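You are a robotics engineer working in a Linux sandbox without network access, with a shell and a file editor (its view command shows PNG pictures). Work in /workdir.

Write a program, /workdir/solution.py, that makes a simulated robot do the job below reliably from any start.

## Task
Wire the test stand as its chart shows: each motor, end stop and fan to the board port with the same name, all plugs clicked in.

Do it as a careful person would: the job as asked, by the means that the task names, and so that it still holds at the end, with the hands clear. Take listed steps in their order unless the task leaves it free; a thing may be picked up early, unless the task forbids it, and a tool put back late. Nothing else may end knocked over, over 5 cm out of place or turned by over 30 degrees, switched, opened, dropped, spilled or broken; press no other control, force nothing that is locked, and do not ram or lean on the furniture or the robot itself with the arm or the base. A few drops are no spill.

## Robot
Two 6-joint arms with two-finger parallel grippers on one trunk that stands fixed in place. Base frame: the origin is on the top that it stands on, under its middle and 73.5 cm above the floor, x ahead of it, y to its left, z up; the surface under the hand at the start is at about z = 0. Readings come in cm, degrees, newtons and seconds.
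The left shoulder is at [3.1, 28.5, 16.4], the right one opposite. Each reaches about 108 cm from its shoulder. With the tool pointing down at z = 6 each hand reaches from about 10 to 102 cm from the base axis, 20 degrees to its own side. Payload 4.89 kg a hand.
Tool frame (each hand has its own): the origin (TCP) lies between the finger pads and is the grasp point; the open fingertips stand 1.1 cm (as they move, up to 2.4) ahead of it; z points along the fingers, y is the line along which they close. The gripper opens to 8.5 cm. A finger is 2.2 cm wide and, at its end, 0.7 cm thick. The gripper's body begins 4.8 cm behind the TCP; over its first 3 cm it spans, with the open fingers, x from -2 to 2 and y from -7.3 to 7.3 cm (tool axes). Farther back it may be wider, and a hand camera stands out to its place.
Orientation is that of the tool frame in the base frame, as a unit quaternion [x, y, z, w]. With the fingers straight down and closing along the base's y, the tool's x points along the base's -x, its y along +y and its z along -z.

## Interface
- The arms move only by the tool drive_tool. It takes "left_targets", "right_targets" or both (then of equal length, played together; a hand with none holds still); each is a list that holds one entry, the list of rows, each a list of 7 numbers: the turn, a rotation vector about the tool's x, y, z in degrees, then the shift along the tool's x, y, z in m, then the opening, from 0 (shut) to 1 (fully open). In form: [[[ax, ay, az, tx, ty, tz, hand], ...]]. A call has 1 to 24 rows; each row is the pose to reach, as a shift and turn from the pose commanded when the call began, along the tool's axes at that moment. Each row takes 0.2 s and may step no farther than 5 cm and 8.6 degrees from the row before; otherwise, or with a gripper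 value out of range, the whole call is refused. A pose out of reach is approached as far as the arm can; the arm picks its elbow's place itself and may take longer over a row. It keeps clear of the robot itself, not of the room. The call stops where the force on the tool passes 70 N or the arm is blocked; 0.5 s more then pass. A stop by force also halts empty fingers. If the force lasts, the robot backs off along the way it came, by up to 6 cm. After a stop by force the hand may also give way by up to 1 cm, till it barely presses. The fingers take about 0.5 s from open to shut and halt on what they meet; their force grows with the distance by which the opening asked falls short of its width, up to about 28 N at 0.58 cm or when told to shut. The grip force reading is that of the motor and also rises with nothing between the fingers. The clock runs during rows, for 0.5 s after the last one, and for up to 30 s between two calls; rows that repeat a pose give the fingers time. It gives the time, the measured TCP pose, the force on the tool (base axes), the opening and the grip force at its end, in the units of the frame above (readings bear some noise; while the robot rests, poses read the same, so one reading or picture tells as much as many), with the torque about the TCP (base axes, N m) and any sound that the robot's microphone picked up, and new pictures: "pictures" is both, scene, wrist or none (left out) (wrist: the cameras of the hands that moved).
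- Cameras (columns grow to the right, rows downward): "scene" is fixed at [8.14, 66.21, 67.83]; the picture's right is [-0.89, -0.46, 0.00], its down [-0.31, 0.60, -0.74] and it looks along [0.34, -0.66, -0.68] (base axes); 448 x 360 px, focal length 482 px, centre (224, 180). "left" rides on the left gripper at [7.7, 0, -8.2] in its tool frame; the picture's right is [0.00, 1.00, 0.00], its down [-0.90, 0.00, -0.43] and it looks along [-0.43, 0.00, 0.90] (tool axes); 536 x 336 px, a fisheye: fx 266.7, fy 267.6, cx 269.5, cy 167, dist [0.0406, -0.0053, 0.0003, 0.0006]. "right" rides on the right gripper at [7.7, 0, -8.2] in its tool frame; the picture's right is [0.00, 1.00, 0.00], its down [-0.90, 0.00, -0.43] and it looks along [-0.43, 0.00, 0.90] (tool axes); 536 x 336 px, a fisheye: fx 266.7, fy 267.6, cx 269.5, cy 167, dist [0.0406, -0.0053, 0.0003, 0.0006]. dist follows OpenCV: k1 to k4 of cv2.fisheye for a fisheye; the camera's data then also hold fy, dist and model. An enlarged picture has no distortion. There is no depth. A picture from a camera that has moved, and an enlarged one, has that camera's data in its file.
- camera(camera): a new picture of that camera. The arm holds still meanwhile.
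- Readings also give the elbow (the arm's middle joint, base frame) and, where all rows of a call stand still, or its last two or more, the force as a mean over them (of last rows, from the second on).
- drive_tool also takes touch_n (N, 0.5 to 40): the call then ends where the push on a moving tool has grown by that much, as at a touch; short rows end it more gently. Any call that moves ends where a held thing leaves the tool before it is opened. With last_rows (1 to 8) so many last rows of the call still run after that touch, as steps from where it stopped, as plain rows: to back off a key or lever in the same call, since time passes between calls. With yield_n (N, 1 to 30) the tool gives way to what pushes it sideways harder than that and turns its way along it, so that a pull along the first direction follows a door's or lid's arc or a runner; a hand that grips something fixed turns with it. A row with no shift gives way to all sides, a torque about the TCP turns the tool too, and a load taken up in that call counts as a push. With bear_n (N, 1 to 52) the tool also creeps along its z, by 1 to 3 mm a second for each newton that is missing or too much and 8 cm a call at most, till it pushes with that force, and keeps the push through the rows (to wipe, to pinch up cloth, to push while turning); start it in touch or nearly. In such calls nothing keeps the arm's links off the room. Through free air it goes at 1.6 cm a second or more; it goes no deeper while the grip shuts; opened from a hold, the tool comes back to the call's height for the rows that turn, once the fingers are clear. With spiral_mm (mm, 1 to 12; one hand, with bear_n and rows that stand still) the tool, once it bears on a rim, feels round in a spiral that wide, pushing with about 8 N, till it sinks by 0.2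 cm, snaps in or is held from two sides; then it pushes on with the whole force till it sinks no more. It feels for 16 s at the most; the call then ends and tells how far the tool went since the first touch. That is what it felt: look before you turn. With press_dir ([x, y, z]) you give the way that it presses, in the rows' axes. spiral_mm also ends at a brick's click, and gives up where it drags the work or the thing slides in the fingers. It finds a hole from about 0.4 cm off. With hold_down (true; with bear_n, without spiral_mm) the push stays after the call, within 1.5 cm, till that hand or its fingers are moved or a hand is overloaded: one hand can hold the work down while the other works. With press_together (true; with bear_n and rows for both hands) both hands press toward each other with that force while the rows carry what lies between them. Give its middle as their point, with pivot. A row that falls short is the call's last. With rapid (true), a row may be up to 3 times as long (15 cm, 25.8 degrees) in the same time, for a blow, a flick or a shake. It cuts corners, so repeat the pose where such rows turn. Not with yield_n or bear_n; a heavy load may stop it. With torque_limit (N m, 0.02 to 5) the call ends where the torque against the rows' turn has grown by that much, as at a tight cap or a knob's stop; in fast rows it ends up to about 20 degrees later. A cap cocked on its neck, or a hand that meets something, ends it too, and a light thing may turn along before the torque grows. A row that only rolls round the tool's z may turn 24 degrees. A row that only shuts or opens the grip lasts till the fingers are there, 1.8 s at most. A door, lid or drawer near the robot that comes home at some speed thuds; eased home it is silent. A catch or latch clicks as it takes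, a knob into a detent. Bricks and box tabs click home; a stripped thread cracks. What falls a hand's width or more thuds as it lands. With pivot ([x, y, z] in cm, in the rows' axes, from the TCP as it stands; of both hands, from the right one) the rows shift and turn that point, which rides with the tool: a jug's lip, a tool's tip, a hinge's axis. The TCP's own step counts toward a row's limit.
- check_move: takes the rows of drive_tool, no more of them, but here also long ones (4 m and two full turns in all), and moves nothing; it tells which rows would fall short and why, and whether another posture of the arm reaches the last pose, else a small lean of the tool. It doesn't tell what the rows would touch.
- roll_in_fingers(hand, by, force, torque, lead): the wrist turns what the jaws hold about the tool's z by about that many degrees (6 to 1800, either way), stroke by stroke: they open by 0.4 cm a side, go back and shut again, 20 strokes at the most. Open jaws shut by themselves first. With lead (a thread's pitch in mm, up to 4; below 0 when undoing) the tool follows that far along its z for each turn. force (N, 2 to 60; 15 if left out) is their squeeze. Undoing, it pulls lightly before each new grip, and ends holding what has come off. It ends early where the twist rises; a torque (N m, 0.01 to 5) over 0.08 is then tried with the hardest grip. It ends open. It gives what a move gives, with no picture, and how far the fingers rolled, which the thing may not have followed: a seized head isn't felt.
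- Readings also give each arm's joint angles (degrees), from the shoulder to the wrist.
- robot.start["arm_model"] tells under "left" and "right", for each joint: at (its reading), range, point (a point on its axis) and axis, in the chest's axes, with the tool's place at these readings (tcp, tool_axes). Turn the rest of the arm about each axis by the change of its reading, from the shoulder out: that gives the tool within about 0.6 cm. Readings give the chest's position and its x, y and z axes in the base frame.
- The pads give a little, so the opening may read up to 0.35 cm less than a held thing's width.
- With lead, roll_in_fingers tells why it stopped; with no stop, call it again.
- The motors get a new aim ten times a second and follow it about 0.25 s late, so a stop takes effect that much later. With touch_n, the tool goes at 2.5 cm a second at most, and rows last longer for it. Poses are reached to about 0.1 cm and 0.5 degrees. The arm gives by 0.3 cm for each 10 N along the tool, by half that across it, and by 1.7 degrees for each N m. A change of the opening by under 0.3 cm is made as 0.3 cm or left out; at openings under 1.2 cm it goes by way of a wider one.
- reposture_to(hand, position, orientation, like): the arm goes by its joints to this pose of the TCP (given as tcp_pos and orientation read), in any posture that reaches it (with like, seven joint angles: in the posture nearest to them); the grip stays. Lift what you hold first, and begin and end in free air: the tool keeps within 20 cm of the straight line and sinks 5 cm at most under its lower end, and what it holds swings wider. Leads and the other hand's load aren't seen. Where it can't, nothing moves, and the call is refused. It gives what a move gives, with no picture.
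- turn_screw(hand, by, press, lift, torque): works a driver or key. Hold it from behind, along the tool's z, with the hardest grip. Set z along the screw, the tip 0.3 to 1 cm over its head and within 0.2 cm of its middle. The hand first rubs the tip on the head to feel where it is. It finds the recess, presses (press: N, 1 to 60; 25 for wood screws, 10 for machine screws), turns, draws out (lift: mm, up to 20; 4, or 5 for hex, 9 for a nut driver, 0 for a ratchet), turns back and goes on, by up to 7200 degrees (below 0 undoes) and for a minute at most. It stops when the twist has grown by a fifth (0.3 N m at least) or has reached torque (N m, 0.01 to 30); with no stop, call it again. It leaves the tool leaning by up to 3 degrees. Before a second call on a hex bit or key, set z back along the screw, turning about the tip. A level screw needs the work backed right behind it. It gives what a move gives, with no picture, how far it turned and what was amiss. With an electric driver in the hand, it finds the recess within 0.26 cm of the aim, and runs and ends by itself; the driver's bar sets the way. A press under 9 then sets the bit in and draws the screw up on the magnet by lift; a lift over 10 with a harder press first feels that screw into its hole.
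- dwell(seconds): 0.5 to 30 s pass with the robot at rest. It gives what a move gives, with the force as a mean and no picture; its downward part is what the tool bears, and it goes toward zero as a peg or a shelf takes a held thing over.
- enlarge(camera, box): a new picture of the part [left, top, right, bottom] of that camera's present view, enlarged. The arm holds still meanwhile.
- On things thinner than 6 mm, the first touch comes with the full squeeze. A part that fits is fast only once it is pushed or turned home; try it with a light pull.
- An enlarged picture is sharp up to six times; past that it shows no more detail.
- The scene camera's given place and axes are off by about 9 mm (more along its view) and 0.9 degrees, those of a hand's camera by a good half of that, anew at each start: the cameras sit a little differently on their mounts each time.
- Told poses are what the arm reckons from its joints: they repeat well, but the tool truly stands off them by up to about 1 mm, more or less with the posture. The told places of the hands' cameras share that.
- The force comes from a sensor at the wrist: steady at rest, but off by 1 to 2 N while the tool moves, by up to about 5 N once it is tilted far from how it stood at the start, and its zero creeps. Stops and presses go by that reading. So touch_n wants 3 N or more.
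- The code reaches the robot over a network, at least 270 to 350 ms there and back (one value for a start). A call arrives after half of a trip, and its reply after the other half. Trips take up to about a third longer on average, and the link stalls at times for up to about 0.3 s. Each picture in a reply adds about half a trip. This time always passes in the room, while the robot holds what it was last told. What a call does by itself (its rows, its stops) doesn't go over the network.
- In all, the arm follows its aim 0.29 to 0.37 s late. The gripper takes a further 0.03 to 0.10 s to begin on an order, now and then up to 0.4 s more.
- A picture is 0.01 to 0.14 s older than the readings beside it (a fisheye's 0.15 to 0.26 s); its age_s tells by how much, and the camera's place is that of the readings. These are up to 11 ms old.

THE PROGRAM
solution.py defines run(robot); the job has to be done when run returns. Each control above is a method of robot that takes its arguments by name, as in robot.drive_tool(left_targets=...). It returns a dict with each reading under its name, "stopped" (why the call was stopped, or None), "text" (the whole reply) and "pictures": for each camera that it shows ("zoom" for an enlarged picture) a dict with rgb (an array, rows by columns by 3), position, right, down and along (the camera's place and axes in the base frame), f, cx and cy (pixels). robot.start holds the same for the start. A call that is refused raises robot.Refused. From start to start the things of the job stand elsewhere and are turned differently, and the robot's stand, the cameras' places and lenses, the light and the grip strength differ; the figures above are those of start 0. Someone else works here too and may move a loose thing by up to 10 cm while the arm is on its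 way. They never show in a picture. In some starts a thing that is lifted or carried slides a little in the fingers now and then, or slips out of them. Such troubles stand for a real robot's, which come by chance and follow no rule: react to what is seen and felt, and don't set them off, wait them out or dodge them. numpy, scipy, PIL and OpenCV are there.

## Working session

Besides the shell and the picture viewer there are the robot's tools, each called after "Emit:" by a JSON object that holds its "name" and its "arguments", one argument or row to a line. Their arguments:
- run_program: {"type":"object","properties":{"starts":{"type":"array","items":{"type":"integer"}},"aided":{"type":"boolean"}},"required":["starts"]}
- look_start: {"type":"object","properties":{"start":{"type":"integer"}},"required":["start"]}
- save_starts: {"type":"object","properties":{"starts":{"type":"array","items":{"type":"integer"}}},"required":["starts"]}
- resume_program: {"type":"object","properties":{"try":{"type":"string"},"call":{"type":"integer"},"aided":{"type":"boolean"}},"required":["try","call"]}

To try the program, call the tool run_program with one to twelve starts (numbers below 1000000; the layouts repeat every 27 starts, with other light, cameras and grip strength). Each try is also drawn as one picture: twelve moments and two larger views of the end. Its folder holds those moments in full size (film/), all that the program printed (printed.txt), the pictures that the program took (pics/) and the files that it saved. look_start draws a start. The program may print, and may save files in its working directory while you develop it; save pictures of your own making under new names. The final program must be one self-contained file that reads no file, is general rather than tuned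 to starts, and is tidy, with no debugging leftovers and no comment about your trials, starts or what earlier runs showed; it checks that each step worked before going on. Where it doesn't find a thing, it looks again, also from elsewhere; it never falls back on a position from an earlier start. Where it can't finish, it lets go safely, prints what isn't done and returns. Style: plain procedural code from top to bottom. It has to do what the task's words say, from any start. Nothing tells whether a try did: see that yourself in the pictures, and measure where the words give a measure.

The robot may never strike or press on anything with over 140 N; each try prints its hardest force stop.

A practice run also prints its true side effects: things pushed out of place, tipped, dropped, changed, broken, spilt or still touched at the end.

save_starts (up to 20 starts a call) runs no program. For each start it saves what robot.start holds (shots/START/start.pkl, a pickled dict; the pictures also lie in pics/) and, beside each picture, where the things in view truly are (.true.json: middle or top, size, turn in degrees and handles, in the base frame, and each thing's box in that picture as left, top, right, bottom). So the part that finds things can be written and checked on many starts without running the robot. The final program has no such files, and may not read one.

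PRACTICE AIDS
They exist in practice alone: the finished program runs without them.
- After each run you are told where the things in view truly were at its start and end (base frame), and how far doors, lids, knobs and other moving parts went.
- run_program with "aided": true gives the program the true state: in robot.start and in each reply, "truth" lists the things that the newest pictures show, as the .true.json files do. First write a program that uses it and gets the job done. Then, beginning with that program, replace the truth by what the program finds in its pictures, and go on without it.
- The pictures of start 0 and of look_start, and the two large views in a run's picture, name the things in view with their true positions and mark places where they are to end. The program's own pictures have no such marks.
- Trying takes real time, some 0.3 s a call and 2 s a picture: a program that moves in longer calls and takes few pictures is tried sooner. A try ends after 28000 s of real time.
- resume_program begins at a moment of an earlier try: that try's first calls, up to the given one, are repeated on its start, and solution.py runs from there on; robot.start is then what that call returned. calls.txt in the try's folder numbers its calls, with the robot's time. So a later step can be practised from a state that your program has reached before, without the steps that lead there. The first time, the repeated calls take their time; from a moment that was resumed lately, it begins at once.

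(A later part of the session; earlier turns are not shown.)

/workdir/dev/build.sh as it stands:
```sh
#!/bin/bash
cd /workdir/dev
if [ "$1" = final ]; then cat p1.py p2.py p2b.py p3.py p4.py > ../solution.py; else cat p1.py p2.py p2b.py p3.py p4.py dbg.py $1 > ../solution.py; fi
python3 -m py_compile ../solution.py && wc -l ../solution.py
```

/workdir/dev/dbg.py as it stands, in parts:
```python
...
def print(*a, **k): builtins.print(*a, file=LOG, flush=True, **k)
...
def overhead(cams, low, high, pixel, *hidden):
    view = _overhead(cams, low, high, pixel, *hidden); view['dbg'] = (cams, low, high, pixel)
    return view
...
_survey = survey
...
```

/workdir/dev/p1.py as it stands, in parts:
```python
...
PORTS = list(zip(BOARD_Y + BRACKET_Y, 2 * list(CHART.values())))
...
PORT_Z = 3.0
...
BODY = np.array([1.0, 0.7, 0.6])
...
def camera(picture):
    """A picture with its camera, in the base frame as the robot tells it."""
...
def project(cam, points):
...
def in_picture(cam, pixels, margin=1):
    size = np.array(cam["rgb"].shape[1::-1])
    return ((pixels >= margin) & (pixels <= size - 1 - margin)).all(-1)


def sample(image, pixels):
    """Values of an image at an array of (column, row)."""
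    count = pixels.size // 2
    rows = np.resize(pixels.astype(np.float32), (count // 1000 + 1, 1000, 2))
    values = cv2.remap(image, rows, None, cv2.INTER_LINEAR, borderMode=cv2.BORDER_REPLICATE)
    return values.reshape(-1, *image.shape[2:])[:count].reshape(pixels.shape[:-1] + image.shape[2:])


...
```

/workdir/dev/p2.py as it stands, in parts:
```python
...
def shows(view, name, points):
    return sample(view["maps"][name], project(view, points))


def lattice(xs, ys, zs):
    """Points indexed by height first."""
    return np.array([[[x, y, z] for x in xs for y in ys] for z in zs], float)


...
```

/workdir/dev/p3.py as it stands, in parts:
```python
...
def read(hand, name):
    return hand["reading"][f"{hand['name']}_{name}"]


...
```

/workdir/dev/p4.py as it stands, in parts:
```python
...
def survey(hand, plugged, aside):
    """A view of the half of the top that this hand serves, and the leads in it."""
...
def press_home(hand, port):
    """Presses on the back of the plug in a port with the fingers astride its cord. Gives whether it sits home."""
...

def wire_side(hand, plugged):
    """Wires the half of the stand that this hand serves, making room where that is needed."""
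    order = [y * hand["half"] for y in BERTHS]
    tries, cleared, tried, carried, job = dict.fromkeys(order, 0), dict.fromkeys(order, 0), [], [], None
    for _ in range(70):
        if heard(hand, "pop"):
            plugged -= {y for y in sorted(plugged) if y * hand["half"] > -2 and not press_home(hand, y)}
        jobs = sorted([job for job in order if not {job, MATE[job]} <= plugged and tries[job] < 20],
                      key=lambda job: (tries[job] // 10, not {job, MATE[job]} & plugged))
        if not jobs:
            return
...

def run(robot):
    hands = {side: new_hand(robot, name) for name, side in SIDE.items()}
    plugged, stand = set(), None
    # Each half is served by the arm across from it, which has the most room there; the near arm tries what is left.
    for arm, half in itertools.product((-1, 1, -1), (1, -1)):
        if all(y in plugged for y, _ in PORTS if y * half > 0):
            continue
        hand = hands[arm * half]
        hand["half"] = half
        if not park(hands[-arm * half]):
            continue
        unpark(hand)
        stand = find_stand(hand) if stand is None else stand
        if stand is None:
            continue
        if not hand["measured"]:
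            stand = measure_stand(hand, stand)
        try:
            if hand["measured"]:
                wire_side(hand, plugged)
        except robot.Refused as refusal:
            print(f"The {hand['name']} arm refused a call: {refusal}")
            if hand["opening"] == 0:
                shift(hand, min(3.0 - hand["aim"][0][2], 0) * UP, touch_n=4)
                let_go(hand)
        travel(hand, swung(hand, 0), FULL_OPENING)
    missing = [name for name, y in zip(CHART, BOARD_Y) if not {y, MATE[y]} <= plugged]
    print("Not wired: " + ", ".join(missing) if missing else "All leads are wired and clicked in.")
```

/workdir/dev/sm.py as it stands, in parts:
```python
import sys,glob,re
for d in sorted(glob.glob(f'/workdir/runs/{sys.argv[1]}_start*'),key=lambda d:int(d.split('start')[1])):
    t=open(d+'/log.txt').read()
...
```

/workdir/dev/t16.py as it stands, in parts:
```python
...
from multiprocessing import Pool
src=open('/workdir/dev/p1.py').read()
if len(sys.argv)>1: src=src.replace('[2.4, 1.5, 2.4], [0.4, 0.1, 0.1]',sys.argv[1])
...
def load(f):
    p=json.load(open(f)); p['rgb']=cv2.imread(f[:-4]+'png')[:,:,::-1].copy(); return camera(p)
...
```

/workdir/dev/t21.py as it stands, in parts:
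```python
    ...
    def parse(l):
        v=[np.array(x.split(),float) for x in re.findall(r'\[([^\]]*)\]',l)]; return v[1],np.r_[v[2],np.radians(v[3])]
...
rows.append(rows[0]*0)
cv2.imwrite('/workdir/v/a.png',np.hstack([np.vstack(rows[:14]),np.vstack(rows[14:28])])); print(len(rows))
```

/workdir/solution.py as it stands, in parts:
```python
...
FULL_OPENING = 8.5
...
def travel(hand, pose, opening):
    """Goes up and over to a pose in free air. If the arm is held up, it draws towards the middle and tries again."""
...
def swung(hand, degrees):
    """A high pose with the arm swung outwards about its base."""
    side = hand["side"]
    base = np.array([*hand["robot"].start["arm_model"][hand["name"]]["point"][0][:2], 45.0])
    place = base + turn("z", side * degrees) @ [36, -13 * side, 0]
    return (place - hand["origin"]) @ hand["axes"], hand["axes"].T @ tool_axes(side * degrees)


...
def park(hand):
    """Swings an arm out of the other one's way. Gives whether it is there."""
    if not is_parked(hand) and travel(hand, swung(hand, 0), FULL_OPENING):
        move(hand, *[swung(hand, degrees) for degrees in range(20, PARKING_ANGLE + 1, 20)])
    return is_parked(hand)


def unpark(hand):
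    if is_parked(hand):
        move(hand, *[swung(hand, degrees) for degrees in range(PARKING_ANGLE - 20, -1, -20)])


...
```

```bash
cd /workdir; cat > dev/t40.py <<'E'
import glob,pickle,sys
exec(''.join(open(f'/workdir/dev/{p}.py').read() for p in 'p1 p2 p2b p3 p4'.split()))
res={}
for d in sorted(glob.glob('/workdir/runs/033_start*'))+sorted(glob.glob('/workdir/runs/032_start*')):
    fs=sorted(glob.glob(d+'/*_survey.pkl'))
    for f in fs[1::2]:
        s=pickle.load(open(f,'rb')); cams,low,high,pixel=s['args']
        view=overhead(cams,low,high,pixel); half=np.sign(view['place'][1])
        if abs(abs(view['place'][1])-14)>1.5 or view['place'][2]<44: continue
        for y,c in PORTS:
            if y*half>0:
                pts=lattice((-1.7,-1.3,-0.9),y+np.array([-0.4,0,0.4]),[PORT_Z+BODY[2]])
                v=shows(view,c,pts).mean(); u=shows(view,'unseen',pts).mean()
                res.setdefault((c,y in s['plugged']),[]).append((round(float(v),2),round(float(u),1),y,f[14:-11]))
for k,v in sorted(res.items()):
    v.sort(); a=np.array([x[0] for x in v]); print(k,len(v),np.percentile(a,[0,1,5,50,95,99,100]), v[:5] if k[1] else v[-2:])
E
time python3 dev/t40.py
```

```text
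('black', False) 741 [0.   0.   0.   0.02 0.2  0.39 0.56] [(0.52, 0.0, 4.8, '032_start78/018'), (0.56, 0.0, 4.8, '032_start78/014')]
('black', True) 775 [0.06 0.11 0.28 0.76 0.94 1.   1.  ] [(0.06, 0.0, 4.8, '032_start97/108'), (0.07, 0.0, 4.8, '032_start97/100'), (0.07, 0.0, 4.8, '032_start97/112'), (0.08, 0.0, 4.8, '032_start97/119'), (0.1, 0.0, 1.6, '032_start97/108')]
('red', False) 695 [0.   0.   0.   0.   0.17 0.19 0.24] [(0.23, 0.0, 30.4, '032_start97/119'), (0.24, 0.0, 30.4, '032_start97/100')]
('red', True) 63 [0.66  0.753 0.881 1.    1.    1.    1.   ] [(0.66, 0.0, 30.4, '032_start55/029'), (0.81, 0.0, -30.4, '032_start78/066'), (0.88, 0.0, -30.4, '032_start97/095'), (0.88, 0.0, 30.4, '032_start67/033'), (0.89, 0.0, -30.4, '032_start83/077')]
('yellow', False) 343 [0.   0.   0.   0.01 0.04 0.06 0.08] [(0.08, 0.0, 8.0, '032_start83/003'), (0.08, 0.0, 8.0, '032_start97/015')]
('yellow', True) 415 [0.02   0.6814 0.8    1.     1.     1.     1.    ] [(0.02, 0.0, 8.0, '033_start131/019'), (0.55, 0.0, 8.0, '032_start77/019'), (0.61, 0.0, 8.0, '032_start78/024'), (0.66, 0.0, 8.0, '032_start78/030'), (0.68, 0.0, -8.0, '033_start120/058')]
real	1m32.479s
user	1m32.956s
sys	0m2.198s
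```

```bash
cd /workdir; grep -h -o -E "PRESS [-0-9.]+ (True|False)" runs/0{2,3}*/log.txt | awk '{print $3}' | sort | uniq -c; grep -B2 -E "PRESS [-0-9.]+ False" runs/0{2,3}*/log.txt | grep push | cut -c1-150; python3 dev/lg.py 032_start97 96 125 | cut -c1-200
```

```text
      1 False
      5 True
runs/033_start131/log.txt-   push nothing 1.02:0 1.27:-0 1.27:-0 [ 0.  -0.6 -0.2]
#98 j11.2 0.0:[-30 21 36]>30.4 Pr [-30 21 36] 30.4 w1.21 XX
#100 j11.2 0.0:[-30 11 -4]>11.2 Pr [-30 11 -4] 11.2 w1.21 XX
#102 j11.2 0.6:[-30 21 38]>30.4 Pr [-30 21 38] 30.4 w1.21 XX
#104 j11.2 1.2:[-31 22 40]>30.4 Pr [-31 22 40] 30.4 w1.21 XX
#106 j11.2 0.6:[-30 11 -4]>11.2 Pr [-30 11 -4] 11.2 w1.21 XX
#108 j11.2 1.2:[-30 11 -2]>11.2 Pr [-30 11 -2] 11.2 w1.21 XX
#110 j11.2 1.8:[-30 11 -5]>11.2 Pr [-30 11 -5] 11.2 w1.21 XX
#112 j11.2 1.8:[-31 22 38]>30.4 Pr [-31 22 38] 30.4 w1.21 XX
#114 j11.2 2.4:[-31 22 38]>30.4 Pr [-31 22 38] 30.4 w1.21 XX
#116 j11.2 2.4:[-30 11 -10]>11.2 Pr [-30 11 -10] 11.2 w1.21 XX
#118 j11.2 3.0:[-31 22 38]>30.4 D [-35 19 33] [-34 14 33] w0.2
#119 PEEL [-20 10 46] [-14 21 36] Pr [-29 10 18] 11.2 0.87:13!
#123 Pr [-20 25 152] 30.4 1.15:12!
```

```bash
cd /workdir; cat > dev/t40.py <<'E'
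import glob,pickle,sys
exec(''.join(open(f'/workdir/dev/{p}.py').read() for p in 'p1 p2 p2b p3 p4'.split()))
res={}
for d in sorted(glob.glob('/workdir/runs/033_start*'))+sorted(glob.glob('/workdir/runs/032_start*')):
    fs=sorted(glob.glob(d+'/*_survey.pkl'))
    for f in fs[1::2]:
        s=pickle.load(open(f,'rb')); cams,low,high,pixel=s['args']
        view=overhead(cams,low,high,pixel); half=np.sign(view['place'][1])
        if abs(abs(view['place'][1])-14)>1.5 or view['place'][2]<44: continue
        for y,c in PORTS:
            if y*half>0:
                A=shows(view,c,lattice((-1.9,-1.7),y+np.array([-0.4,0,0.4]),[PORT_Z+BODY[2]])).mean()
                B=shows(view,c,lattice((-2.0,),y+np.array([-0.5,0.5]),[2.6,3.0,3.4])).mean()
                C=shows(view,'black',lattice((-2.4,),y+np.array([-0.2,0,0.2]),[2.8,3.0,3.2])).mean()
                D=shows(view,c,lattice((-2.0,),y+np.array([-0.5,0.5]),[2.6,3.0,3.4])).max()
                res.setdefault((c,y in s['plugged']),[]).append((A,B,C,D,y,f[14:-11]))
np.set_printoptions(precision=2,suppress=True)
for k,v in sorted(res.items()):
    a=np.array([x[:4] for x in v]); print(k,len(v)); print(np.percentile(a,[0,0.5,2,50] if k[1] else [50,90,98,100],axis=0).T.tolist().__repr__()[:0], *[np.round(r,2) for r in np.percentile(a,[0,0.5,2,50] if k[1] else [50,90,98,100],axis=0).T])
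E
time python3 dev/t40.py
```

```text
('black', False) 741
 [0.   0.03 0.3  0.48] [0.   0.   0.04 0.1 ] [0. 0. 0. 0.] [0.   0.   0.12 0.31]
('black', True) 775
 [0.03 0.05 0.09 0.73] [0.23 0.27 0.33 0.51] [0.37 0.4  0.48 0.8 ] [0.43 0.49 0.57 0.89]
('red', False) 695
 [0. 0. 0. 0.] [0. 0. 0. 0.] [0. 0. 0. 0.] [0. 0. 0. 0.]
('red', True) 63
 [0.8  0.83 0.89 0.99] [0.15 0.15 0.16 0.43] [0.   0.   0.01 0.07] [0.52 0.54 0.59 0.91]
('yellow', False) 343
 [0.   0.01 0.03 0.06] [0. 0. 0. 0.] [0. 0. 0. 0.] [0. 0. 0. 0.]
('yellow', True) 415
 [0.01 0.64 0.73 0.99] [0.   0.2  0.3  0.55] [0.   0.   0.   0.02] [0.   0.55 0.73 0.98]
real	1m29.695s
user	1m30.639s
sys	0m1.446s
```

```bash
cd /workdir; python3 - <<'E'
p='dev/p4.py'; t=open(p).read()
t=t.replace('''def run(robot):
''','''def lost_plugs(hand, plugged):
    """Looks over the plugged ports once more and feels those that seem empty. Gives the ones that are."""
    lost = set()
    for half in sorted({np.sign(y) for y in plugged}):
        view, _ = survey(hand, plugged, 14 * (half * hand["half"] - 1))
        for y, colour in PORTS:
            back = lattice([-2 * BODY[0]], (y - 0.5, y + 0.5), PORT_Z + np.array([-0.4, 0, 0.4]))
            empty = max(shows(view, name, back).max() for name in (colour, "unseen")) < 0.3
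            if y in plugged and y * half > 0 and empty and not press_home(hand, y):
                lost.add(y)
    return lost


def run(robot):
''')
t=t.replace('''        hand = hands[arm * half]
        hand["half"] = half
        if not park(hands[-arm * half]):
''','''        hand, idle = hands[arm * half], hands[-arm * half]
        hand["half"] = half
        if not park(idle):
''')
t=t.replace('''                wire_side(hand, plugged)
''','''                wire_side(hand, plugged)
                plugged -= lost_plugs(hand, plugged)
''')
t=t.replace('''        travel(hand, swung(hand, 0), FULL_OPENING)
    missing''','''        if travel(hand, swung(hand, 0), FULL_OPENING):
            unpark(idle)
    missing''')
open(p,'w').write(t)
E
sed -n '/^def lost_plugs/,$p' dev/p4.py; dev/build.sh final; grep -n "#" solution.py | grep -v -- "-----"; grep -n -E "open\(|pickle|print\(|imwrite|import " solution.py; awk 'length>150' solution.py | wc -l
python3 - <<'E'
import ast,re
t=open('/workdir/solution.py').read(); m=ast.parse(t)
names=[n.name for n in m.body if isinstance(n,ast.FunctionDef)]+[x.id for n in m.body if isinstance(n,ast.Assign) for tg in n.targets for x in ast.walk(tg) if isinstance(x,ast.Name)]
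print([n for n in names if len(re.findall(r'\b'+n+r'\b',t))<2])
E
```

```text
def lost_plugs(hand, plugged):
    """Looks over the plugged ports once more and feels those that seem empty. Gives the ones that are."""
    lost = set()
    for half in sorted({np.sign(y) for y in plugged}):
        view, _ = survey(hand, plugged, 14 * (half * hand["half"] - 1))
        for y, colour in PORTS:
            back = lattice([-2 * BODY[0]], (y - 0.5, y + 0.5), PORT_Z + np.array([-0.4, 0, 0.4]))
            empty = max(shows(view, name, back).max() for name in (colour, "unseen")) < 0.3
            if y in plugged and y * half > 0 and empty and not press_home(hand, y):
                lost.add(y)
    return lost


def run(robot):
    hands = {side: new_hand(robot, name) for name, side in SIDE.items()}
    plugged, stand = set(), None
    # Each half is served by the arm across from it, which has the most room there; the near arm tries what is left.
    for arm, half in itertools.product((-1, 1, -1), (1, -1)):
        if all(y in plugged for y, _ in PORTS if y * half > 0):
            continue
        hand, idle = hands[arm * half], hands[-arm * half]
        hand["half"] = half
        if not park(idle):
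            continue
        unpark(hand)
        stand = find_stand(hand) if stand is None else stand
        if stand is None:
            continue
        if not hand["measured"]:
            stand = measure_stand(hand, stand)
        try:
            if hand["measured"]:
                wire_side(hand, plugged)
                plugged -= lost_plugs(hand, plugged)
        except robot.Refused as refusal:
            print(f"The {hand['name']} arm refused a call: {refusal}")
            if hand["opening"] == 0:
                shift(hand, min(3.0 - hand["aim"][0][2], 0) * UP, touch_n=4)
                let_go(hand)
        if travel(hand, swung(hand, 0), FULL_OPENING):
            unpark(idle)
    missing = [name for name, y in zip(CHART, BOARD_Y) if not {y, MATE[y]} <= plugged]
    print("Not wired: " + ", ".join(missing) if missing else "All leads are wired and clicked in.")
1448 ../solution.py
17:# The chart, and the ports from left to right.
29:# The leads.
40:# The order of the jobs on one side, by their board ports, and where each one's lead is best laid out.
43:# The hands.
1422:    # Each half is served by the arm across from it, which has the most room there; the near arm tries what is left.
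7:import itertools
9:import cv2
10:import numpy as np
11:from scipy import ndimage
12:from scipy.spatial import ConvexHull, cKDTree
13:from scipy.spatial.transform import Rotation
1141:def footprint(lead):
1165:    points, (pose, _) = footprint(lead), pair_pose(*(end["pose"] for end in lead["ends"]))
1441:            print(f"The {hand['name']} arm refused a call: {refusal}")
1448:    print("Not wired: " + ", ".join(missing) if missing else "All leads are wired and clicked in.")
0
['run', 'NOSE_HEIGHT']
```

```bash
cd /workdir; sed -i '/^NOSE_HEIGHT/d' dev/p1.py; dev/build.sh final; cp solution.py dev/final_034.py; ls runs/033_start131/pics | tail -4; ls runs/033_start131/pics | wc -l; cat runs/033_start131/pics/$(ls runs/033_start131/pics | grep json | tail -1) | head -c 600; du -sh runs; df -h /workdir | tail -1
```

```text
1447 ../solution.py
994_zoom.json
994_zoom.png
998_zoom.json
998_zoom.png
242
{"position": [26.57, -31.73, 44.26], "right": [0.0472, 0.9989, -0.0095], "down": [0.9735, -0.0437, 0.2245], "along": [0.2239, -0.0199, -0.9744], "f": 980.0, "cx": 574.5, "cy": 276.3, "age_s": 0.246}13G	runs
/dev/vda        252G   15G   67G  18% /
```

Emit:
{"name": "run_program", "arguments": {
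  "starts": [162,165,166,167,169,170,171,172,173,176,179,180]
}}

```text
start 162: the program ran to its end; ended at 1523 s after 849 calls; force stops 0; side effects: none; picture: runs/034_start162/film.png
truly, at the start (base frame, cm): red fan lead middle [21.6, 14.7, 0.4]; red lead plug middle [30.6, 10.9, 0.6], turned -123.0 degrees; red lead plug middle [28.2, 8.0, 0.6], turned -124.0 degrees; yellow end stop lead middle [22.9, -19.2, 0.2]; yellow lead plug middle [32.8, -19.9, 0.6], turned -99.0 degrees; yellow lead plug middle [31.2, -23.0, 0.6], turned -101.0 degrees; black motor lead middle [25.6, 2.9, 0.2]; black lead plug middle [35.1, 4.3, 0.6], turned -93.0 degrees; black lead plug middle [34.9, 0.5, 0.6], turned -93.0 degrees; black motor lead middle [17.9, 25.9, 0.2]; black lead plug middle [27.3, 27.6, 0.6], turned -91.0 degrees; black lead plug middle [27.3, 23.8, 0.6], turned -91.0 degrees; black motor lead middle [29.6, -13.3, 0.4]; black lead plug middle [38.6, -11.1, 0.6], turned -84.0 degrees; black lead plug middle [39.0, -14.9, 0.6], turned -84.0 degrees; black motor lead middle [23.1, -27.8, 0.2]
truly, at the end (base frame, cm): red fan lead middle [34.4, 18.6, 2.0]; red lead plug middle [42.5, 28.4, 3.0], turned -90.0 degrees; red lead plug middle [42.6, 9.2, 3.0], turned -91.0 degrees; yellow end stop lead middle [34.3, -18.8, 1.6]; yellow lead plug middle [42.6, -10.0, 3.0], turned -88.0 degrees; yellow lead plug middle [42.5, -27.8, 3.0], turned -91.0 degrees; black motor lead middle [34.0, 7.2, 1.4]; black lead plug middle [42.6, 14.4, 3.0], turned -89.0 degrees; black lead plug middle [42.6, -0.3, 3.0], turned -92.0 degrees; black motor lead middle [34.1, 10.8, 1.6]; black lead plug middle [42.6, 19.2, 3.0], turned -89.0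 degrees; black lead plug middle [42.6, 2.8, 3.0], turned -91.0 degrees; black motor lead middle [34.0, -10.7, 1.5]; black lead plug middle [42.6, -3.6, 3.0], turned -89.0 degrees; black lead plug middle [42.6, -18.4, 3.0], turned -91.0 degrees; black motor lead middle [34.1, -15.0, 1.7]
All leads are wired and clicked in.

start 165: the program ran to its end; ended at 1927 s after 1030 calls; force stops 0; side effects: none; picture: runs/034_start165/film.png
truly, at the start (base frame, cm): red fan lead middle [16.8, 5.4, 0.2]; red lead plug middle [26.4, 6.7, 0.6], turned -94.0 degrees; red lead plug middle [26.1, 2.9, 0.6], turned -94.0 degrees; yellow end stop lead middle [21.7, -30.6, 0.3]; yellow lead plug middle [29.6, -24.9, 0.6], turned -66.0 degrees; yellow lead plug middle [31.0, -28.5, 0.6], turned -64.0 degrees; black motor lead middle [25.7, 0.6, 0.2]; black lead plug middle [33.4, 6.7, 0.6], turned -91.0 degrees; black lead plug middle [33.3, 2.9, 0.6], turned -91.0 degrees; black motor lead middle [19.5, 25.4, 0.2]; black lead plug middle [28.4, 21.8, 0.6], turned -123.0 degrees; black lead plug middle [26.4, 18.6, 0.6], turned -123.0 degrees; black motor lead middle [16.1, -9.4, 0.2]; black lead plug middle [25.5, -7.5, 0.6], turned -90.0 degrees; black lead plug middle [25.5, -11.3, 0.6], turned -90.0 degrees; black motor lead middle [23.4, -36.8, 0.3]
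truly, at the end (base frame, cm): red fan lead middle [29.5, 13.8, 1.8]; red lead plug middle [37.5, 23.4, 3.0], turned -90.0 degrees; red lead plug middle [37.6, 4.2, 3.0], turned -90.0 degrees; yellow end stop lead middle [29.5, -23.8, 1.7]; yellow lead plug middle [37.6, -15.0, 3.0], turned -89.0 degrees; yellow lead plug middle [37.6, -32.8, 3.0], turned -91.0 degrees; black motor lead middle [29.4, 0.3, 1.5]; black lead plug middle [37.5, 9.3, 3.0], turned -87.0 degrees; black lead plug middle [37.4, -5.4, 3.0], turned -90.0 degrees; black motor lead middle [29.1, 5.9, 1.8]; black lead plug middle [37.6, 14.2, 3.0], turned -90.0 degrees; black lead plug middle [37.6, -2.2, 3.0], turned -90.0 degrees; black motor lead middle [29.0, -16.0, 1.5]; black lead plug middle [37.7, -8.6, 3.0], turned -90.0 degrees; black lead plug middle [37.6, -23.4, 3.0], turned -91.0 degrees; black motor lead middle [29.3, -19.3, 1.5]
All leads are wired and clicked in.

start 166: the program ran to its end; ended at 1426 s after 736 calls; force stops 0; side effects: none; picture: runs/034_start166/film.png
truly, at the start (base frame, cm): red fan lead middle [19.0, 17.3, 0.2]; red lead plug middle [28.5, 15.7, 0.6], turned -111.0 degrees; red lead plug middle [27.1, 12.1, 0.6], turned -111.0 degrees; yellow end stop lead middle [28.4, -22.8, 0.4]; yellow lead plug middle [37.0, -18.3, 0.6], turned -73.0 degrees; yellow lead plug middle [37.7, -21.7, 0.6], turned -72.0 degrees; black motor lead middle [27.1, 9.3, 0.2]; black lead plug middle [36.6, 11.8, 0.6], turned -95.0 degrees; black lead plug middle [36.2, 8.0, 0.6], turned -95.0 degrees; black motor lead middle [22.7, 27.7, 0.2]; black lead plug middle [30.9, 32.7, 0.6], turned -70.0 degrees; black lead plug middle [32.2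, 29.1, 0.6], turned -70.0 degrees; black motor lead middle [27.7, -2.1, 0.2]; black lead plug middle [36.6, 1.6, 0.6], turned -79.0 degrees; black lead plug middle [37.3, -2.2, 0.6], turned -79.0 degrees; black motor lead middle [27.4, -25.6, 0.3]
truly, at the end (base frame, cm): red fan lead middle [34.5, 23.8, 1.7]; red lead plug middle [42.6, 33.4, 3.0], turned -90.0 degrees; red lead plug middle [42.6, 14.2, 3.0], turned -90.0 degrees; yellow end stop lead middle [34.3, -14.0, 1.3]; yellow lead plug middle [42.6, -5.0, 3.0], turned -90.0 degrees; yellow lead plug middle [42.5, -22.8, 2.9], turned -91.0 degrees; black motor lead middle [34.0, 11.5, 1.4]; black lead plug middle [42.6, 19.4, 3.0], turned -90.0 degrees; black lead plug middle [42.6, 4.6, 3.0], turned -90.0 degrees; black motor lead middle [34.1, 15.9, 1.6]; black lead plug middle [42.6, 24.2, 3.0], turned -89.0 degrees; black lead plug middle [42.6, 7.8, 3.0], turned -91.0 degrees; black motor lead middle [33.9, -6.0, 1.4]; black lead plug middle [42.6, 1.4, 3.0], turned -89.0 degrees; black lead plug middle [42.5, -13.4, 3.0], turned -93.0 degrees; black motor lead middle [34.1, -9.9, 1.6]
All leads are wired and clicked in.

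start 167: the program ran to its end; ended at 1436 s after 740 calls; force stops 0; side effects: none; picture: runs/034_start167/film.png
truly, at the start (base frame, cm): red fan lead middle [20.3, 12.7, 0.2]; red lead plug middle [29.6, 10.5, 0.6], turned -115.0 degrees; red lead plug middle [28.0, 7.1, 0.6], turned -115.0 degrees; yellow end stop lead middle [27.3, -23.7, 0.2]; yellow lead plug middle [36.0, -20.3, 0.6], turned -73.0 degrees; yellow lead plug middle [37.1, -23.9, 0.6], turned -73.0 degrees; black motor lead middle [28.6, 0.3, 0.2]; black lead plug middle [37.8, 3.0, 0.6], turned -85.0 degrees; black lead plug middle [38.1, -0.7, 0.6], turned -85.0 degrees; black motor lead middle [25.3, 28.1, 0.2]; black lead plug middle [34.6, 30.5, 0.6], turned -86.0 degrees; black lead plug middle [34.8, 26.7, 0.6], turned -86.0 degrees; black motor lead middle [26.1, -13.5, 0.3]; black lead plug middle [34.8, -9.2, 0.6], turned -76.0 degrees; black lead plug middle [35.6, -13.0, 0.6], turned -76.0 degrees; black motor lead middle [20.6, -29.5, 0.2]
truly, at the end (base frame, cm): red fan lead middle [34.5, 18.8, 1.8]; red lead plug middle [42.5, 28.4, 3.0], turned -89.0 degrees; red lead plug middle [42.6, 9.2, 3.0], turned -90.0 degrees; yellow end stop lead middle [34.4, -18.5, 1.6]; yellow lead plug middle [42.6, -10.0, 3.0], turned -89.0 degrees; yellow lead plug middle [42.6, -27.8, 3.0], turned -90.0 degrees; black motor lead middle [33.9, 7.0, 1.5]; black lead plug middle [42.6, 14.4, 3.0], turned -89.0 degrees; black lead plug middle [42.6, -0.4, 3.0], turned -91.0 degrees; black motor lead middle [34.1, 10.9, 1.7]; black lead plug middle [42.6, 19.2, 3.0], turned -90.0 degrees; black lead plug middle [42.6, 2.8, 3.0], turned -91.0 degrees; black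 motor lead middle [33.9, -11.1, 1.4]; black lead plug middle [42.5, -3.6, 3.0], turned -89.0 degrees; black lead plug middle [42.6, -18.4, 3.0], turned -90.0 degrees; black motor lead middle [34.1, -15.0, 1.6]
All leads are wired and clicked in.

start 169: the program ran to its end; ended at 1342 s after 728 calls; force stops 0; side effects: none; picture: runs/034_start169/film.png
truly, at the start (base frame, cm): red fan lead middle [24.5, 12.8, 0.2]; red lead plug middle [32.8, 17.4, 0.6], turned -72.0 degrees; red lead plug middle [34.2, 13.9, 0.6], turned -72.0 degrees; yellow end stop lead middle [21.9, -16.0, 0.2]; yellow lead plug middle [31.5, -15.0, 0.6], turned -96.0 degrees; yellow lead plug middle [31.1, -18.8, 0.6], turned -96.0 degrees; black motor lead middle [17.8, 9.7, 0.4]; black lead plug middle [27.5, 9.6, 0.6], turned -101.0 degrees; black lead plug middle [26.5, 5.9, 0.6], turned -101.0 degrees; black motor lead middle [20.8, 31.0, 0.2]; black lead plug middle [28.9, 36.2, 0.6], turned -69.0 degrees; black lead plug middle [30.3, 32.7, 0.6], turned -69.0 degrees; black motor lead middle [19.5, -4.5, 0.2]; black lead plug middle [26.8, 1.8, 0.6], turned -61.0 degrees; black lead plug middle [28.7, -1.5, 0.6], turned -61.0 degrees; black motor lead middle [17.3, -24.8, 0.2]
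truly, at the end (base frame, cm): red fan lead middle [29.6, 23.8, 1.8]; red lead plug middle [37.6, 33.4, 3.0], turned -90.0 degrees; red lead plug middle [37.6, 14.2, 3.0], turned -90.0 degrees; yellow end stop lead middle [29.4, -13.8, 1.6]; yellow lead plug middle [37.6, -5.0, 3.0], turned -89.0 degrees; yellow lead plug middle [37.6, -22.8, 3.0], turned -90.0 degrees; black motor lead middle [28.9, 11.9, 1.5]; black lead plug middle [37.6, 19.4, 3.0], turned -89.0 degrees; black lead plug middle [37.6, 4.6, 3.0], turned -91.0 degrees; black motor lead middle [29.0, 15.9, 1.6]; black lead plug middle [37.6, 24.2, 3.0], turned -88.0 degrees; black lead plug middle [37.5, 7.8, 3.0], turned -91.0 degrees; black motor lead middle [28.9, -6.1, 1.5]; black lead plug middle [37.6, 1.4, 3.0], turned -89.0 degrees; black lead plug middle [37.6, -13.4, 3.0], turned -91.0 degrees; black motor lead middle [29.1, -10.0, 1.6]
All leads are wired and clicked in.

start 170: the program ran to its end; ended at 1299 s after 712 calls; force stops 0; side effects: none; picture: runs/034_start170/film.png
truly, at the start (base frame, cm): red fan lead middle [22.6, 5.7, 0.4]; red lead plug middle [29.9, 11.4, 0.6], turned -63.0 degrees; red lead plug middle [31.0, 10.2, 0.6], turned -52.0 degrees; yellow end stop lead middle [22.5, -20.5, 0.2]; yellow lead plug middle [32.1, -21.5, 0.6], turned -107.0 degrees; yellow lead plug middle [30.9, -25.1, 0.6], turned -107.0 degrees; black motor lead middle [29.1, 4.4, 0.2]; black lead plug middle [38.0, 8.1, 0.6], turned -78.0 degrees; black lead plug middle [38.6, 4.4, 0.6], turned -78.0 degrees; black motor lead middle [24.6, 31.3, 0.2]; black lead plug middle [34.2, 32.0, 0.6], turned -97.0 degrees; black lead plug middle [33.7, 28.2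, 0.6], turned -97.0 degrees; black motor lead middle [27.5, -9.4, 0.2]; black lead plug middle [36.2, -5.5, 0.6], turned -75.0 degrees; black lead plug middle [37.2, -9.2, 0.6], turned -76.0 degrees; black motor lead middle [28.8, -37.8, 0.2]
truly, at the end (base frame, cm): red fan lead middle [34.5, 18.8, 1.8]; red lead plug middle [42.6, 28.4, 3.0], turned -90.0 degrees; red lead plug middle [42.6, 9.2, 3.0], turned -90.0 degrees; yellow end stop lead middle [34.3, -18.8, 1.6]; yellow lead plug middle [42.6, -10.0, 3.0], turned -89.0 degrees; yellow lead plug middle [42.5, -27.8, 3.0], turned -92.0 degrees; black motor lead middle [33.9, 7.0, 1.5]; black lead plug middle [42.6, 14.4, 3.0], turned -89.0 degrees; black lead plug middle [42.6, -0.4, 3.0], turned -91.0 degrees; black motor lead middle [34.1, 11.0, 1.7]; black lead plug middle [42.6, 19.2, 3.0], turned -89.0 degrees; black lead plug middle [42.6, 2.8, 3.0], turned -91.0 degrees; black motor lead middle [33.9, -11.1, 1.5]; black lead plug middle [42.6, -3.6, 3.0], turned -88.0 degrees; black lead plug middle [42.6, -18.4, 3.0], turned -91.0 degrees; black motor lead middle [34.1, -15.0, 1.7]
All leads are wired and clicked in.

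start 171: the program ran to its end; ended at 1520 s after 789 calls; force stops 0; side effects: none; picture: runs/034_start171/film.png
truly, at the start (base frame, cm): red fan lead middle [27.9, 11.9, 0.2]; red lead plug middle [36.4, 16.4, 0.6], turned -74.0 degrees; red lead plug middle [37.5, 12.7, 0.6], turned -74.0 degrees; yellow end stop lead middle [29.3, -25.2, 0.2]; yellow lead plug middle [37.5, -20.2, 0.6], turned -70.0 degrees; yellow lead plug middle [38.8, -23.8, 0.6], turned -70.0 degrees; black motor lead middle [23.4, 4.6, 0.2]; black lead plug middle [31.9, 9.6, 0.6], turned -70.0 degrees; black lead plug middle [32.7, 5.9, 0.6], turned -70.0 degrees; black motor lead middle [17.8, 27.7, 0.2]; black lead plug middle [26.8, 31.1, 0.6], turned -81.0 degrees; black lead plug middle [27.4, 27.3, 0.6], turned -81.0 degrees; black motor lead middle [20.4, -2.3, 0.2]; black lead plug middle [29.3, -0.2, 0.6], turned -86.0 degrees; black lead plug middle [30.2, -3.4, 0.6], turned -91.0 degrees; black motor lead middle [20.3, -26.9, 0.3]
truly, at the end (base frame, cm): red fan lead middle [34.5, 23.8, 1.8]; red lead plug middle [42.6, 33.4, 3.0], turned -90.0 degrees; red lead plug middle [42.6, 14.2, 3.0], turned -90.0 degrees; yellow end stop lead middle [34.4, -13.9, 1.6]; yellow lead plug middle [42.6, -5.0, 3.0], turned -89.0 degrees; yellow lead plug middle [42.6, -22.8, 3.0], turned -90.0 degrees; black motor lead middle [33.9, 12.0, 1.5]; black lead plug middle [42.6, 19.4, 3.0], turned -89.0 degrees; black lead plug middle [42.6, 4.6, 3.0], turned -91.0 degrees; black motor lead middle [34.1, 15.9, 1.6]; black lead plug middle [42.6, 24.2, 3.0], turned -89.0 degrees; black lead plug middle [42.6, 7.8, 3.0], turned -91.0 degrees; black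 motor lead middle [33.9, -6.0, 1.5]; black lead plug middle [42.5, 1.4, 3.0], turned -89.0 degrees; black lead plug middle [42.6, -13.4, 3.0], turned -91.0 degrees; black motor lead middle [34.1, -10.0, 1.7]
All leads are wired and clicked in.

start 172: the program ran to its end; ended at 1246 s after 669 calls; force stops 0; side effects: none; picture: runs/034_start172/film.png
truly, at the start (base frame, cm): red fan lead middle [27.9, 10.0, 0.2]; red lead plug middle [37.4, 11.5, 0.6], turned -91.0 degrees; red lead plug middle [37.3, 7.7, 0.6], turned -91.0 degrees; yellow end stop lead middle [21.7, -23.9, 0.2]; yellow lead plug middle [31.0, -21.4, 0.6], turned -87.0 degrees; yellow lead plug middle [31.2, -25.2, 0.6], turned -87.0 degrees; black motor lead middle [22.3, 5.8, 0.2]; black lead plug middle [32.0, 5.9, 0.6], turned -101.0 degrees; black lead plug middle [31.2, 2.2, 0.6], turned -101.0 degrees; black motor lead middle [25.1, 24.8, 0.2]; black lead plug middle [33.2, 29.9, 0.6], turned -70.0 degrees; black lead plug middle [34.6, 26.3, 0.6], turned -70.0 degrees; black motor lead middle [28.1, -10.7, 0.2]; black lead plug middle [36.2, -10.8, 0.6], turned -75.0 degrees; black lead plug middle [37.2, -14.5, 0.6], turned -75.0 degrees; black motor lead middle [21.3, -32.7, 0.2]
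truly, at the end (base frame, cm): red fan lead middle [34.6, 19.0, 1.8]; red lead plug middle [42.6, 28.4, 3.0], turned -90.0 degrees; red lead plug middle [42.6, 9.2, 3.0], turned -90.0 degrees; yellow end stop lead middle [34.4, -18.8, 1.5]; yellow lead plug middle [42.6, -10.0, 3.0], turned -90.0 degrees; yellow lead plug middle [42.6, -27.8, 3.0], turned -90.0 degrees; black motor lead middle [34.0, 7.1, 1.5]; black lead plug middle [42.6, 14.4, 3.0], turned -89.0 degrees; black lead plug middle [42.6, -0.4, 3.0], turned -91.0 degrees; black motor lead middle [34.1, 10.9, 1.7]; black lead plug middle [42.6, 19.2, 3.0], turned -89.0 degrees; black lead plug middle [42.6, 2.8, 3.0], turned -91.0 degrees; black motor lead middle [34.5, -9.5, 1.5]; black lead plug middle [42.6, -3.6, 3.0], turned -89.0 degrees; black lead plug middle [42.6, -18.4, 3.0], turned -91.0 degrees; black motor lead middle [34.1, -15.0, 1.6]
All leads are wired and clicked in.

start 173: the program ran to its end; ended at 1536 s after 794 calls; force stops 0; side effects: none; picture: runs/034_start173/film.png
truly, at the start (base frame, cm): red fan lead middle [21.1, 12.6, 0.2]; red lead plug middle [30.3, 9.6, 0.6], turned -120.0 degrees; red lead plug middle [28.4, 6.4, 0.6], turned -121.0 degrees; yellow end stop lead middle [28.4, -15.2, 0.2]; yellow lead plug middle [37.8, -17.3, 0.6], turned -114.0 degrees; yellow lead plug middle [36.2, -20.7, 0.6], turned -114.0 degrees; black motor lead middle [28.5, 2.5, 0.2]; black lead plug middle [37.0, 6.9, 0.6], turned -73.0 degrees; black lead plug middle [38.1, 3.3, 0.6], turned -73.0 degrees; black motor lead middle [25.5, 26.1, 0.2]; black lead plug middle [32.8, 32.3, 0.6], turned -60.0 degrees; black lead plug middle [34.7,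 29.0, 0.6], turned -60.0 degrees; black motor lead middle [28.9, -9.4, 0.2]; black lead plug middle [36.6, -8.6, 0.6], turned -65.0 degrees; black lead plug middle [38.2, -12.1, 0.6], turned -65.0 degrees; black motor lead middle [19.6, -26.7, 0.2]
truly, at the end (base frame, cm): red fan lead middle [34.5, 18.8, 1.8]; red lead plug middle [42.6, 28.4, 3.0], turned -90.0 degrees; red lead plug middle [42.6, 9.2, 3.0], turned -90.0 degrees; yellow end stop lead middle [34.4, -18.8, 1.5]; yellow lead plug middle [42.6, -10.0, 3.0], turned -90.0 degrees; yellow lead plug middle [42.6, -27.8, 3.0], turned -90.0 degrees; black motor lead middle [34.0, 7.0, 1.5]; black lead plug middle [42.6, 14.4, 3.0], turned -90.0 degrees; black lead plug middle [42.6, -0.4, 3.0], turned -91.0 degrees; black motor lead middle [34.1, 10.9, 1.7]; black lead plug middle [42.6, 19.2, 3.0], turned -89.0 degrees; black lead plug middle [42.6, 2.8, 3.0], turned -90.0 degrees; black motor lead middle [34.4, -9.8, 1.5]; black lead plug middle [42.6, -3.6, 3.0], turned -89.0 degrees; black lead plug middle [42.6, -18.4, 3.0], turned -90.0 degrees; black motor lead middle [34.1, -15.0, 1.6]
All leads are wired and clicked in.

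start 176: the program ran to its end; ended at 1378 s after 716 calls; force stops 0; side effects: none; picture: runs/034_start176/film.png
truly, at the start (base frame, cm): red fan lead middle [18.6, 9.8, 0.2]; red lead plug middle [27.9, 9.0, 0.6], turned -105.0 degrees; red lead plug middle [27.7, 6.3, 0.6], turned -104.0 degrees; yellow end stop lead middle [29.3, -22.2, 0.2]; yellow lead plug middle [36.4, -15.7, 0.6], turned -59.0 degrees; yellow lead plug middle [38.4, -18.9, 0.6], turned -59.0 degrees; black motor lead middle [27.0, 3.7, 0.2]; black lead plug middle [36.8, 4.0, 0.6], turned -107.0 degrees; black lead plug middle [35.7, 0.3, 0.6], turned -107.0 degrees; black motor lead middle [21.7, 27.6, 0.2]; black lead plug middle [31.2, 28.2, 0.6], turned -98.0 degrees; black lead plug middle [30.7, 24.4, 0.6], turned -98.0 degrees; black motor lead middle [27.8, -11.2, 0.2]; black lead plug middle [36.9, -7.3, 0.6], turned -76.0 degrees; black lead plug middle [37.1, -11.0, 0.6], turned -75.0 degrees; black motor lead middle [23.3, -33.2, 0.2]
truly, at the end (base frame, cm): red fan lead middle [34.5, 18.9, 1.8]; red lead plug middle [42.6, 28.4, 3.0], turned -90.0 degrees; red lead plug middle [42.6, 9.2, 3.0], turned -90.0 degrees; yellow end stop lead middle [34.3, -19.0, 1.6]; yellow lead plug middle [42.5, -10.0, 3.0], turned -88.0 degrees; yellow lead plug middle [42.6, -27.8, 3.0], turned -90.0 degrees; black motor lead middle [34.0, 6.6, 1.5]; black lead plug middle [42.6, 14.4, 3.0], turned -90.0 degrees; black lead plug middle [42.6, -0.3, 3.0], turned -92.0 degrees; black motor lead middle [34.1, 10.9, 1.7]; black lead plug middle [42.6, 19.2, 3.0], turned -90.0 degrees; black lead plug middle [42.6, 2.8, 3.0], turned -91.0 degrees; black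 motor lead middle [34.0, -11.1, 1.5]; black lead plug middle [42.6, -3.6, 3.0], turned -89.0 degrees; black lead plug middle [42.6, -18.4, 3.0], turned -90.0 degrees; black motor lead middle [34.1, -15.0, 1.6]
All leads are wired and clicked in.

start 179: the program ran to its end; ended at 1402 s after 754 calls; force stops 0; side effects: none; picture: runs/034_start179/film.png
truly, at the start (base frame, cm): red fan lead middle [18.3, 18.5, 0.2]; red lead plug middle [27.8, 16.8, 0.6], turned -112.0 degrees; red lead plug middle [26.4, 13.2, 0.6], turned -112.0 degrees; yellow end stop lead middle [23.2, -13.3, 0.2]; yellow lead plug middle [32.7, -14.8, 0.6], turned -111.0 degrees; yellow lead plug middle [31.3, -18.4, 0.6], turned -111.0 degrees; black motor lead middle [16.3, 9.5, 0.2]; black lead plug middle [25.5, 6.9, 0.6], turned -117.0 degrees; black lead plug middle [23.8, 3.5, 0.6], turned -117.0 degrees; black motor lead middle [15.8, 29.8, 0.2]; black lead plug middle [24.0, 34.9, 0.6], turned -70.0 degrees; black lead plug middle [25.3, 31.3, 0.6], turned -70.0 degrees; black motor lead middle [24.3, -3.7, 0.2]; black lead plug middle [33.3, -0.4, 0.6], turned -81.0 degrees; black lead plug middle [33.9, -4.1, 0.6], turned -81.0 degrees; black motor lead middle [12.6, -24.8, 0.2]
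truly, at the end (base frame, cm): red fan lead middle [29.5, 23.8, 1.8]; red lead plug middle [37.6, 33.4, 3.0], turned -90.0 degrees; red lead plug middle [37.6, 14.2, 3.0], turned -90.0 degrees; yellow end stop lead middle [29.4, -13.9, 1.6]; yellow lead plug middle [37.6, -5.0, 3.0], turned -89.0 degrees; yellow lead plug middle [37.6, -22.8, 3.0], turned -90.0 degrees; black motor lead middle [28.9, 11.9, 1.5]; black lead plug middle [37.6, 19.3, 3.0], turned -87.0 degrees; black lead plug middle [37.6, 4.6, 3.0], turned -91.0 degrees; black motor lead middle [29.1, 15.7, 1.6]; black lead plug middle [37.5, 24.2, 3.0], turned -90.0 degrees; black lead plug middle [37.6, 7.8, 3.0], turned -90.0 degrees; black motor lead middle [29.0, -6.0, 1.3]; black lead plug middle [37.6, 1.4, 3.0], turned -89.0 degrees; black lead plug middle [37.6, -13.4, 3.0], turned -91.0 degrees; black motor lead middle [29.1, -10.0, 1.6]
All leads are wired and clicked in.

start 180: the program ran to its end; ended at 1548 s after 797 calls; force stops 0; side effects: none; picture: runs/034_start180/film.png
truly, at the start (base frame, cm): red fan lead middle [26.7, 9.5, 0.2]; red lead plug middle [36.1, 11.8, 0.6], turned -88.0 degrees; red lead plug middle [36.2, 8.0, 0.6], turned -88.0 degrees; yellow end stop lead middle [30.0, -26.9, 0.2]; yellow lead plug middle [39.5, -25.1, 0.6], turned -91.0 degrees; yellow lead plug middle [39.4, -28.9, 0.6], turned -91.0 degrees; black motor lead middle [21.3, 1.0, 0.2]; black lead plug middle [29.9, 5.1, 0.6], turned -76.0 degrees; black lead plug middle [30.9, 1.4, 0.6], turned -76.0 degrees; black motor lead middle [29.8, 26.8, 0.2]; black lead plug middle [36.8, 33.6, 0.6], turned -56.0 degrees; black lead plug middle [38.6, 30.2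, 0.6], turned -57.0 degrees; black motor lead middle [29.8, -2.6, 0.2]; black lead plug middle [38.6, 1.3, 0.6], turned -77.0 degrees; black lead plug middle [39.4, -2.4, 0.6], turned -77.0 degrees; black motor lead middle [18.2, -30.2, 0.3]
truly, at the end (base frame, cm): red fan lead middle [34.5, 18.8, 1.8]; red lead plug middle [42.5, 28.4, 3.0], turned -89.0 degrees; red lead plug middle [42.6, 9.2, 3.0], turned -90.0 degrees; yellow end stop lead middle [34.4, -18.8, 1.6]; yellow lead plug middle [42.6, -10.0, 3.0], turned -90.0 degrees; yellow lead plug middle [42.6, -27.8, 3.0], turned -91.0 degrees; black motor lead middle [33.9, 7.0, 1.5]; black lead plug middle [42.6, 14.4, 3.0], turned -89.0 degrees; black lead plug middle [42.6, -0.4, 3.0], turned -90.0 degrees; black motor lead middle [34.1, 10.9, 1.7]; black lead plug middle [42.6, 19.2, 3.0], turned -90.0 degrees; black lead plug middle [42.6, 2.8, 3.0], turned -90.0 degrees; black motor lead middle [33.9, -11.1, 1.5]; black lead plug middle [42.6, -3.6, 3.0], turned -89.0 degrees; black lead plug middle [42.6, -18.4, 3.0], turned -91.0 degrees; black motor lead middle [34.1, -15.0, 1.7]
All leads are wired and clicked in.
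```

```bash
cd /workdir; cat > dev/fin.py <<'E'
import glob,sys,json,re
exec(open('/workdir/dev/p1.py').read())
# fin.py RUN [k]: the last pictures of each try, seen from above
ims=[]
for d in sorted(glob.glob(f'/workdir/runs/{sys.argv[1]}_start*'),key=lambda d:int(d.split('start')[1])):
    fs=sorted(glob.glob(d+'/pics/*_zoom.png'),key=lambda f:int(f.split('/')[-1].split('_')[0]))[-4:]
    cams=[camera(dict(json.load(open(f[:-3]+'json')),rgb=cv2.imread(f))) for f in fs]
    mid=np.mean([c['place'] for c in cams],0)
    xs=mid[0]+np.arange(21.5,-1.5,-0.11); ys=mid[1]+np.arange(34.5,-34.5,-0.11)
    g=np.stack(np.meshgrid(xs,ys,[2.5],indexing='ij'),-1)[:,:,0]
    im=np.zeros(g.shape,np.uint8)
    for c in cams:
        px=project(c,g); m=in_picture(c,px)&((g[...,1]-mid[1])*(c['place'][1]-mid[1])>=0)
        im[m]=sample(c['rgb'],px)[m]
    im=(255*(im/np.percentile(im[120:],70)*0.66).clip(0,1)**0.85).astype(np.uint8)
    cv2.putText(im,d.split('start')[1],(3,im.shape[0]-6),0,0.7,(255,0,0),2); ims.append(im)
if len(ims)%2: ims.append(ims[0]*0)
cv2.imwrite('/workdir/v/a.png',np.vstack([np.hstack(ims[k:k+2]) for k in range(0,len(ims),2)]))
E
python3 dev/fin.py 034
```

```text
(no output)
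```

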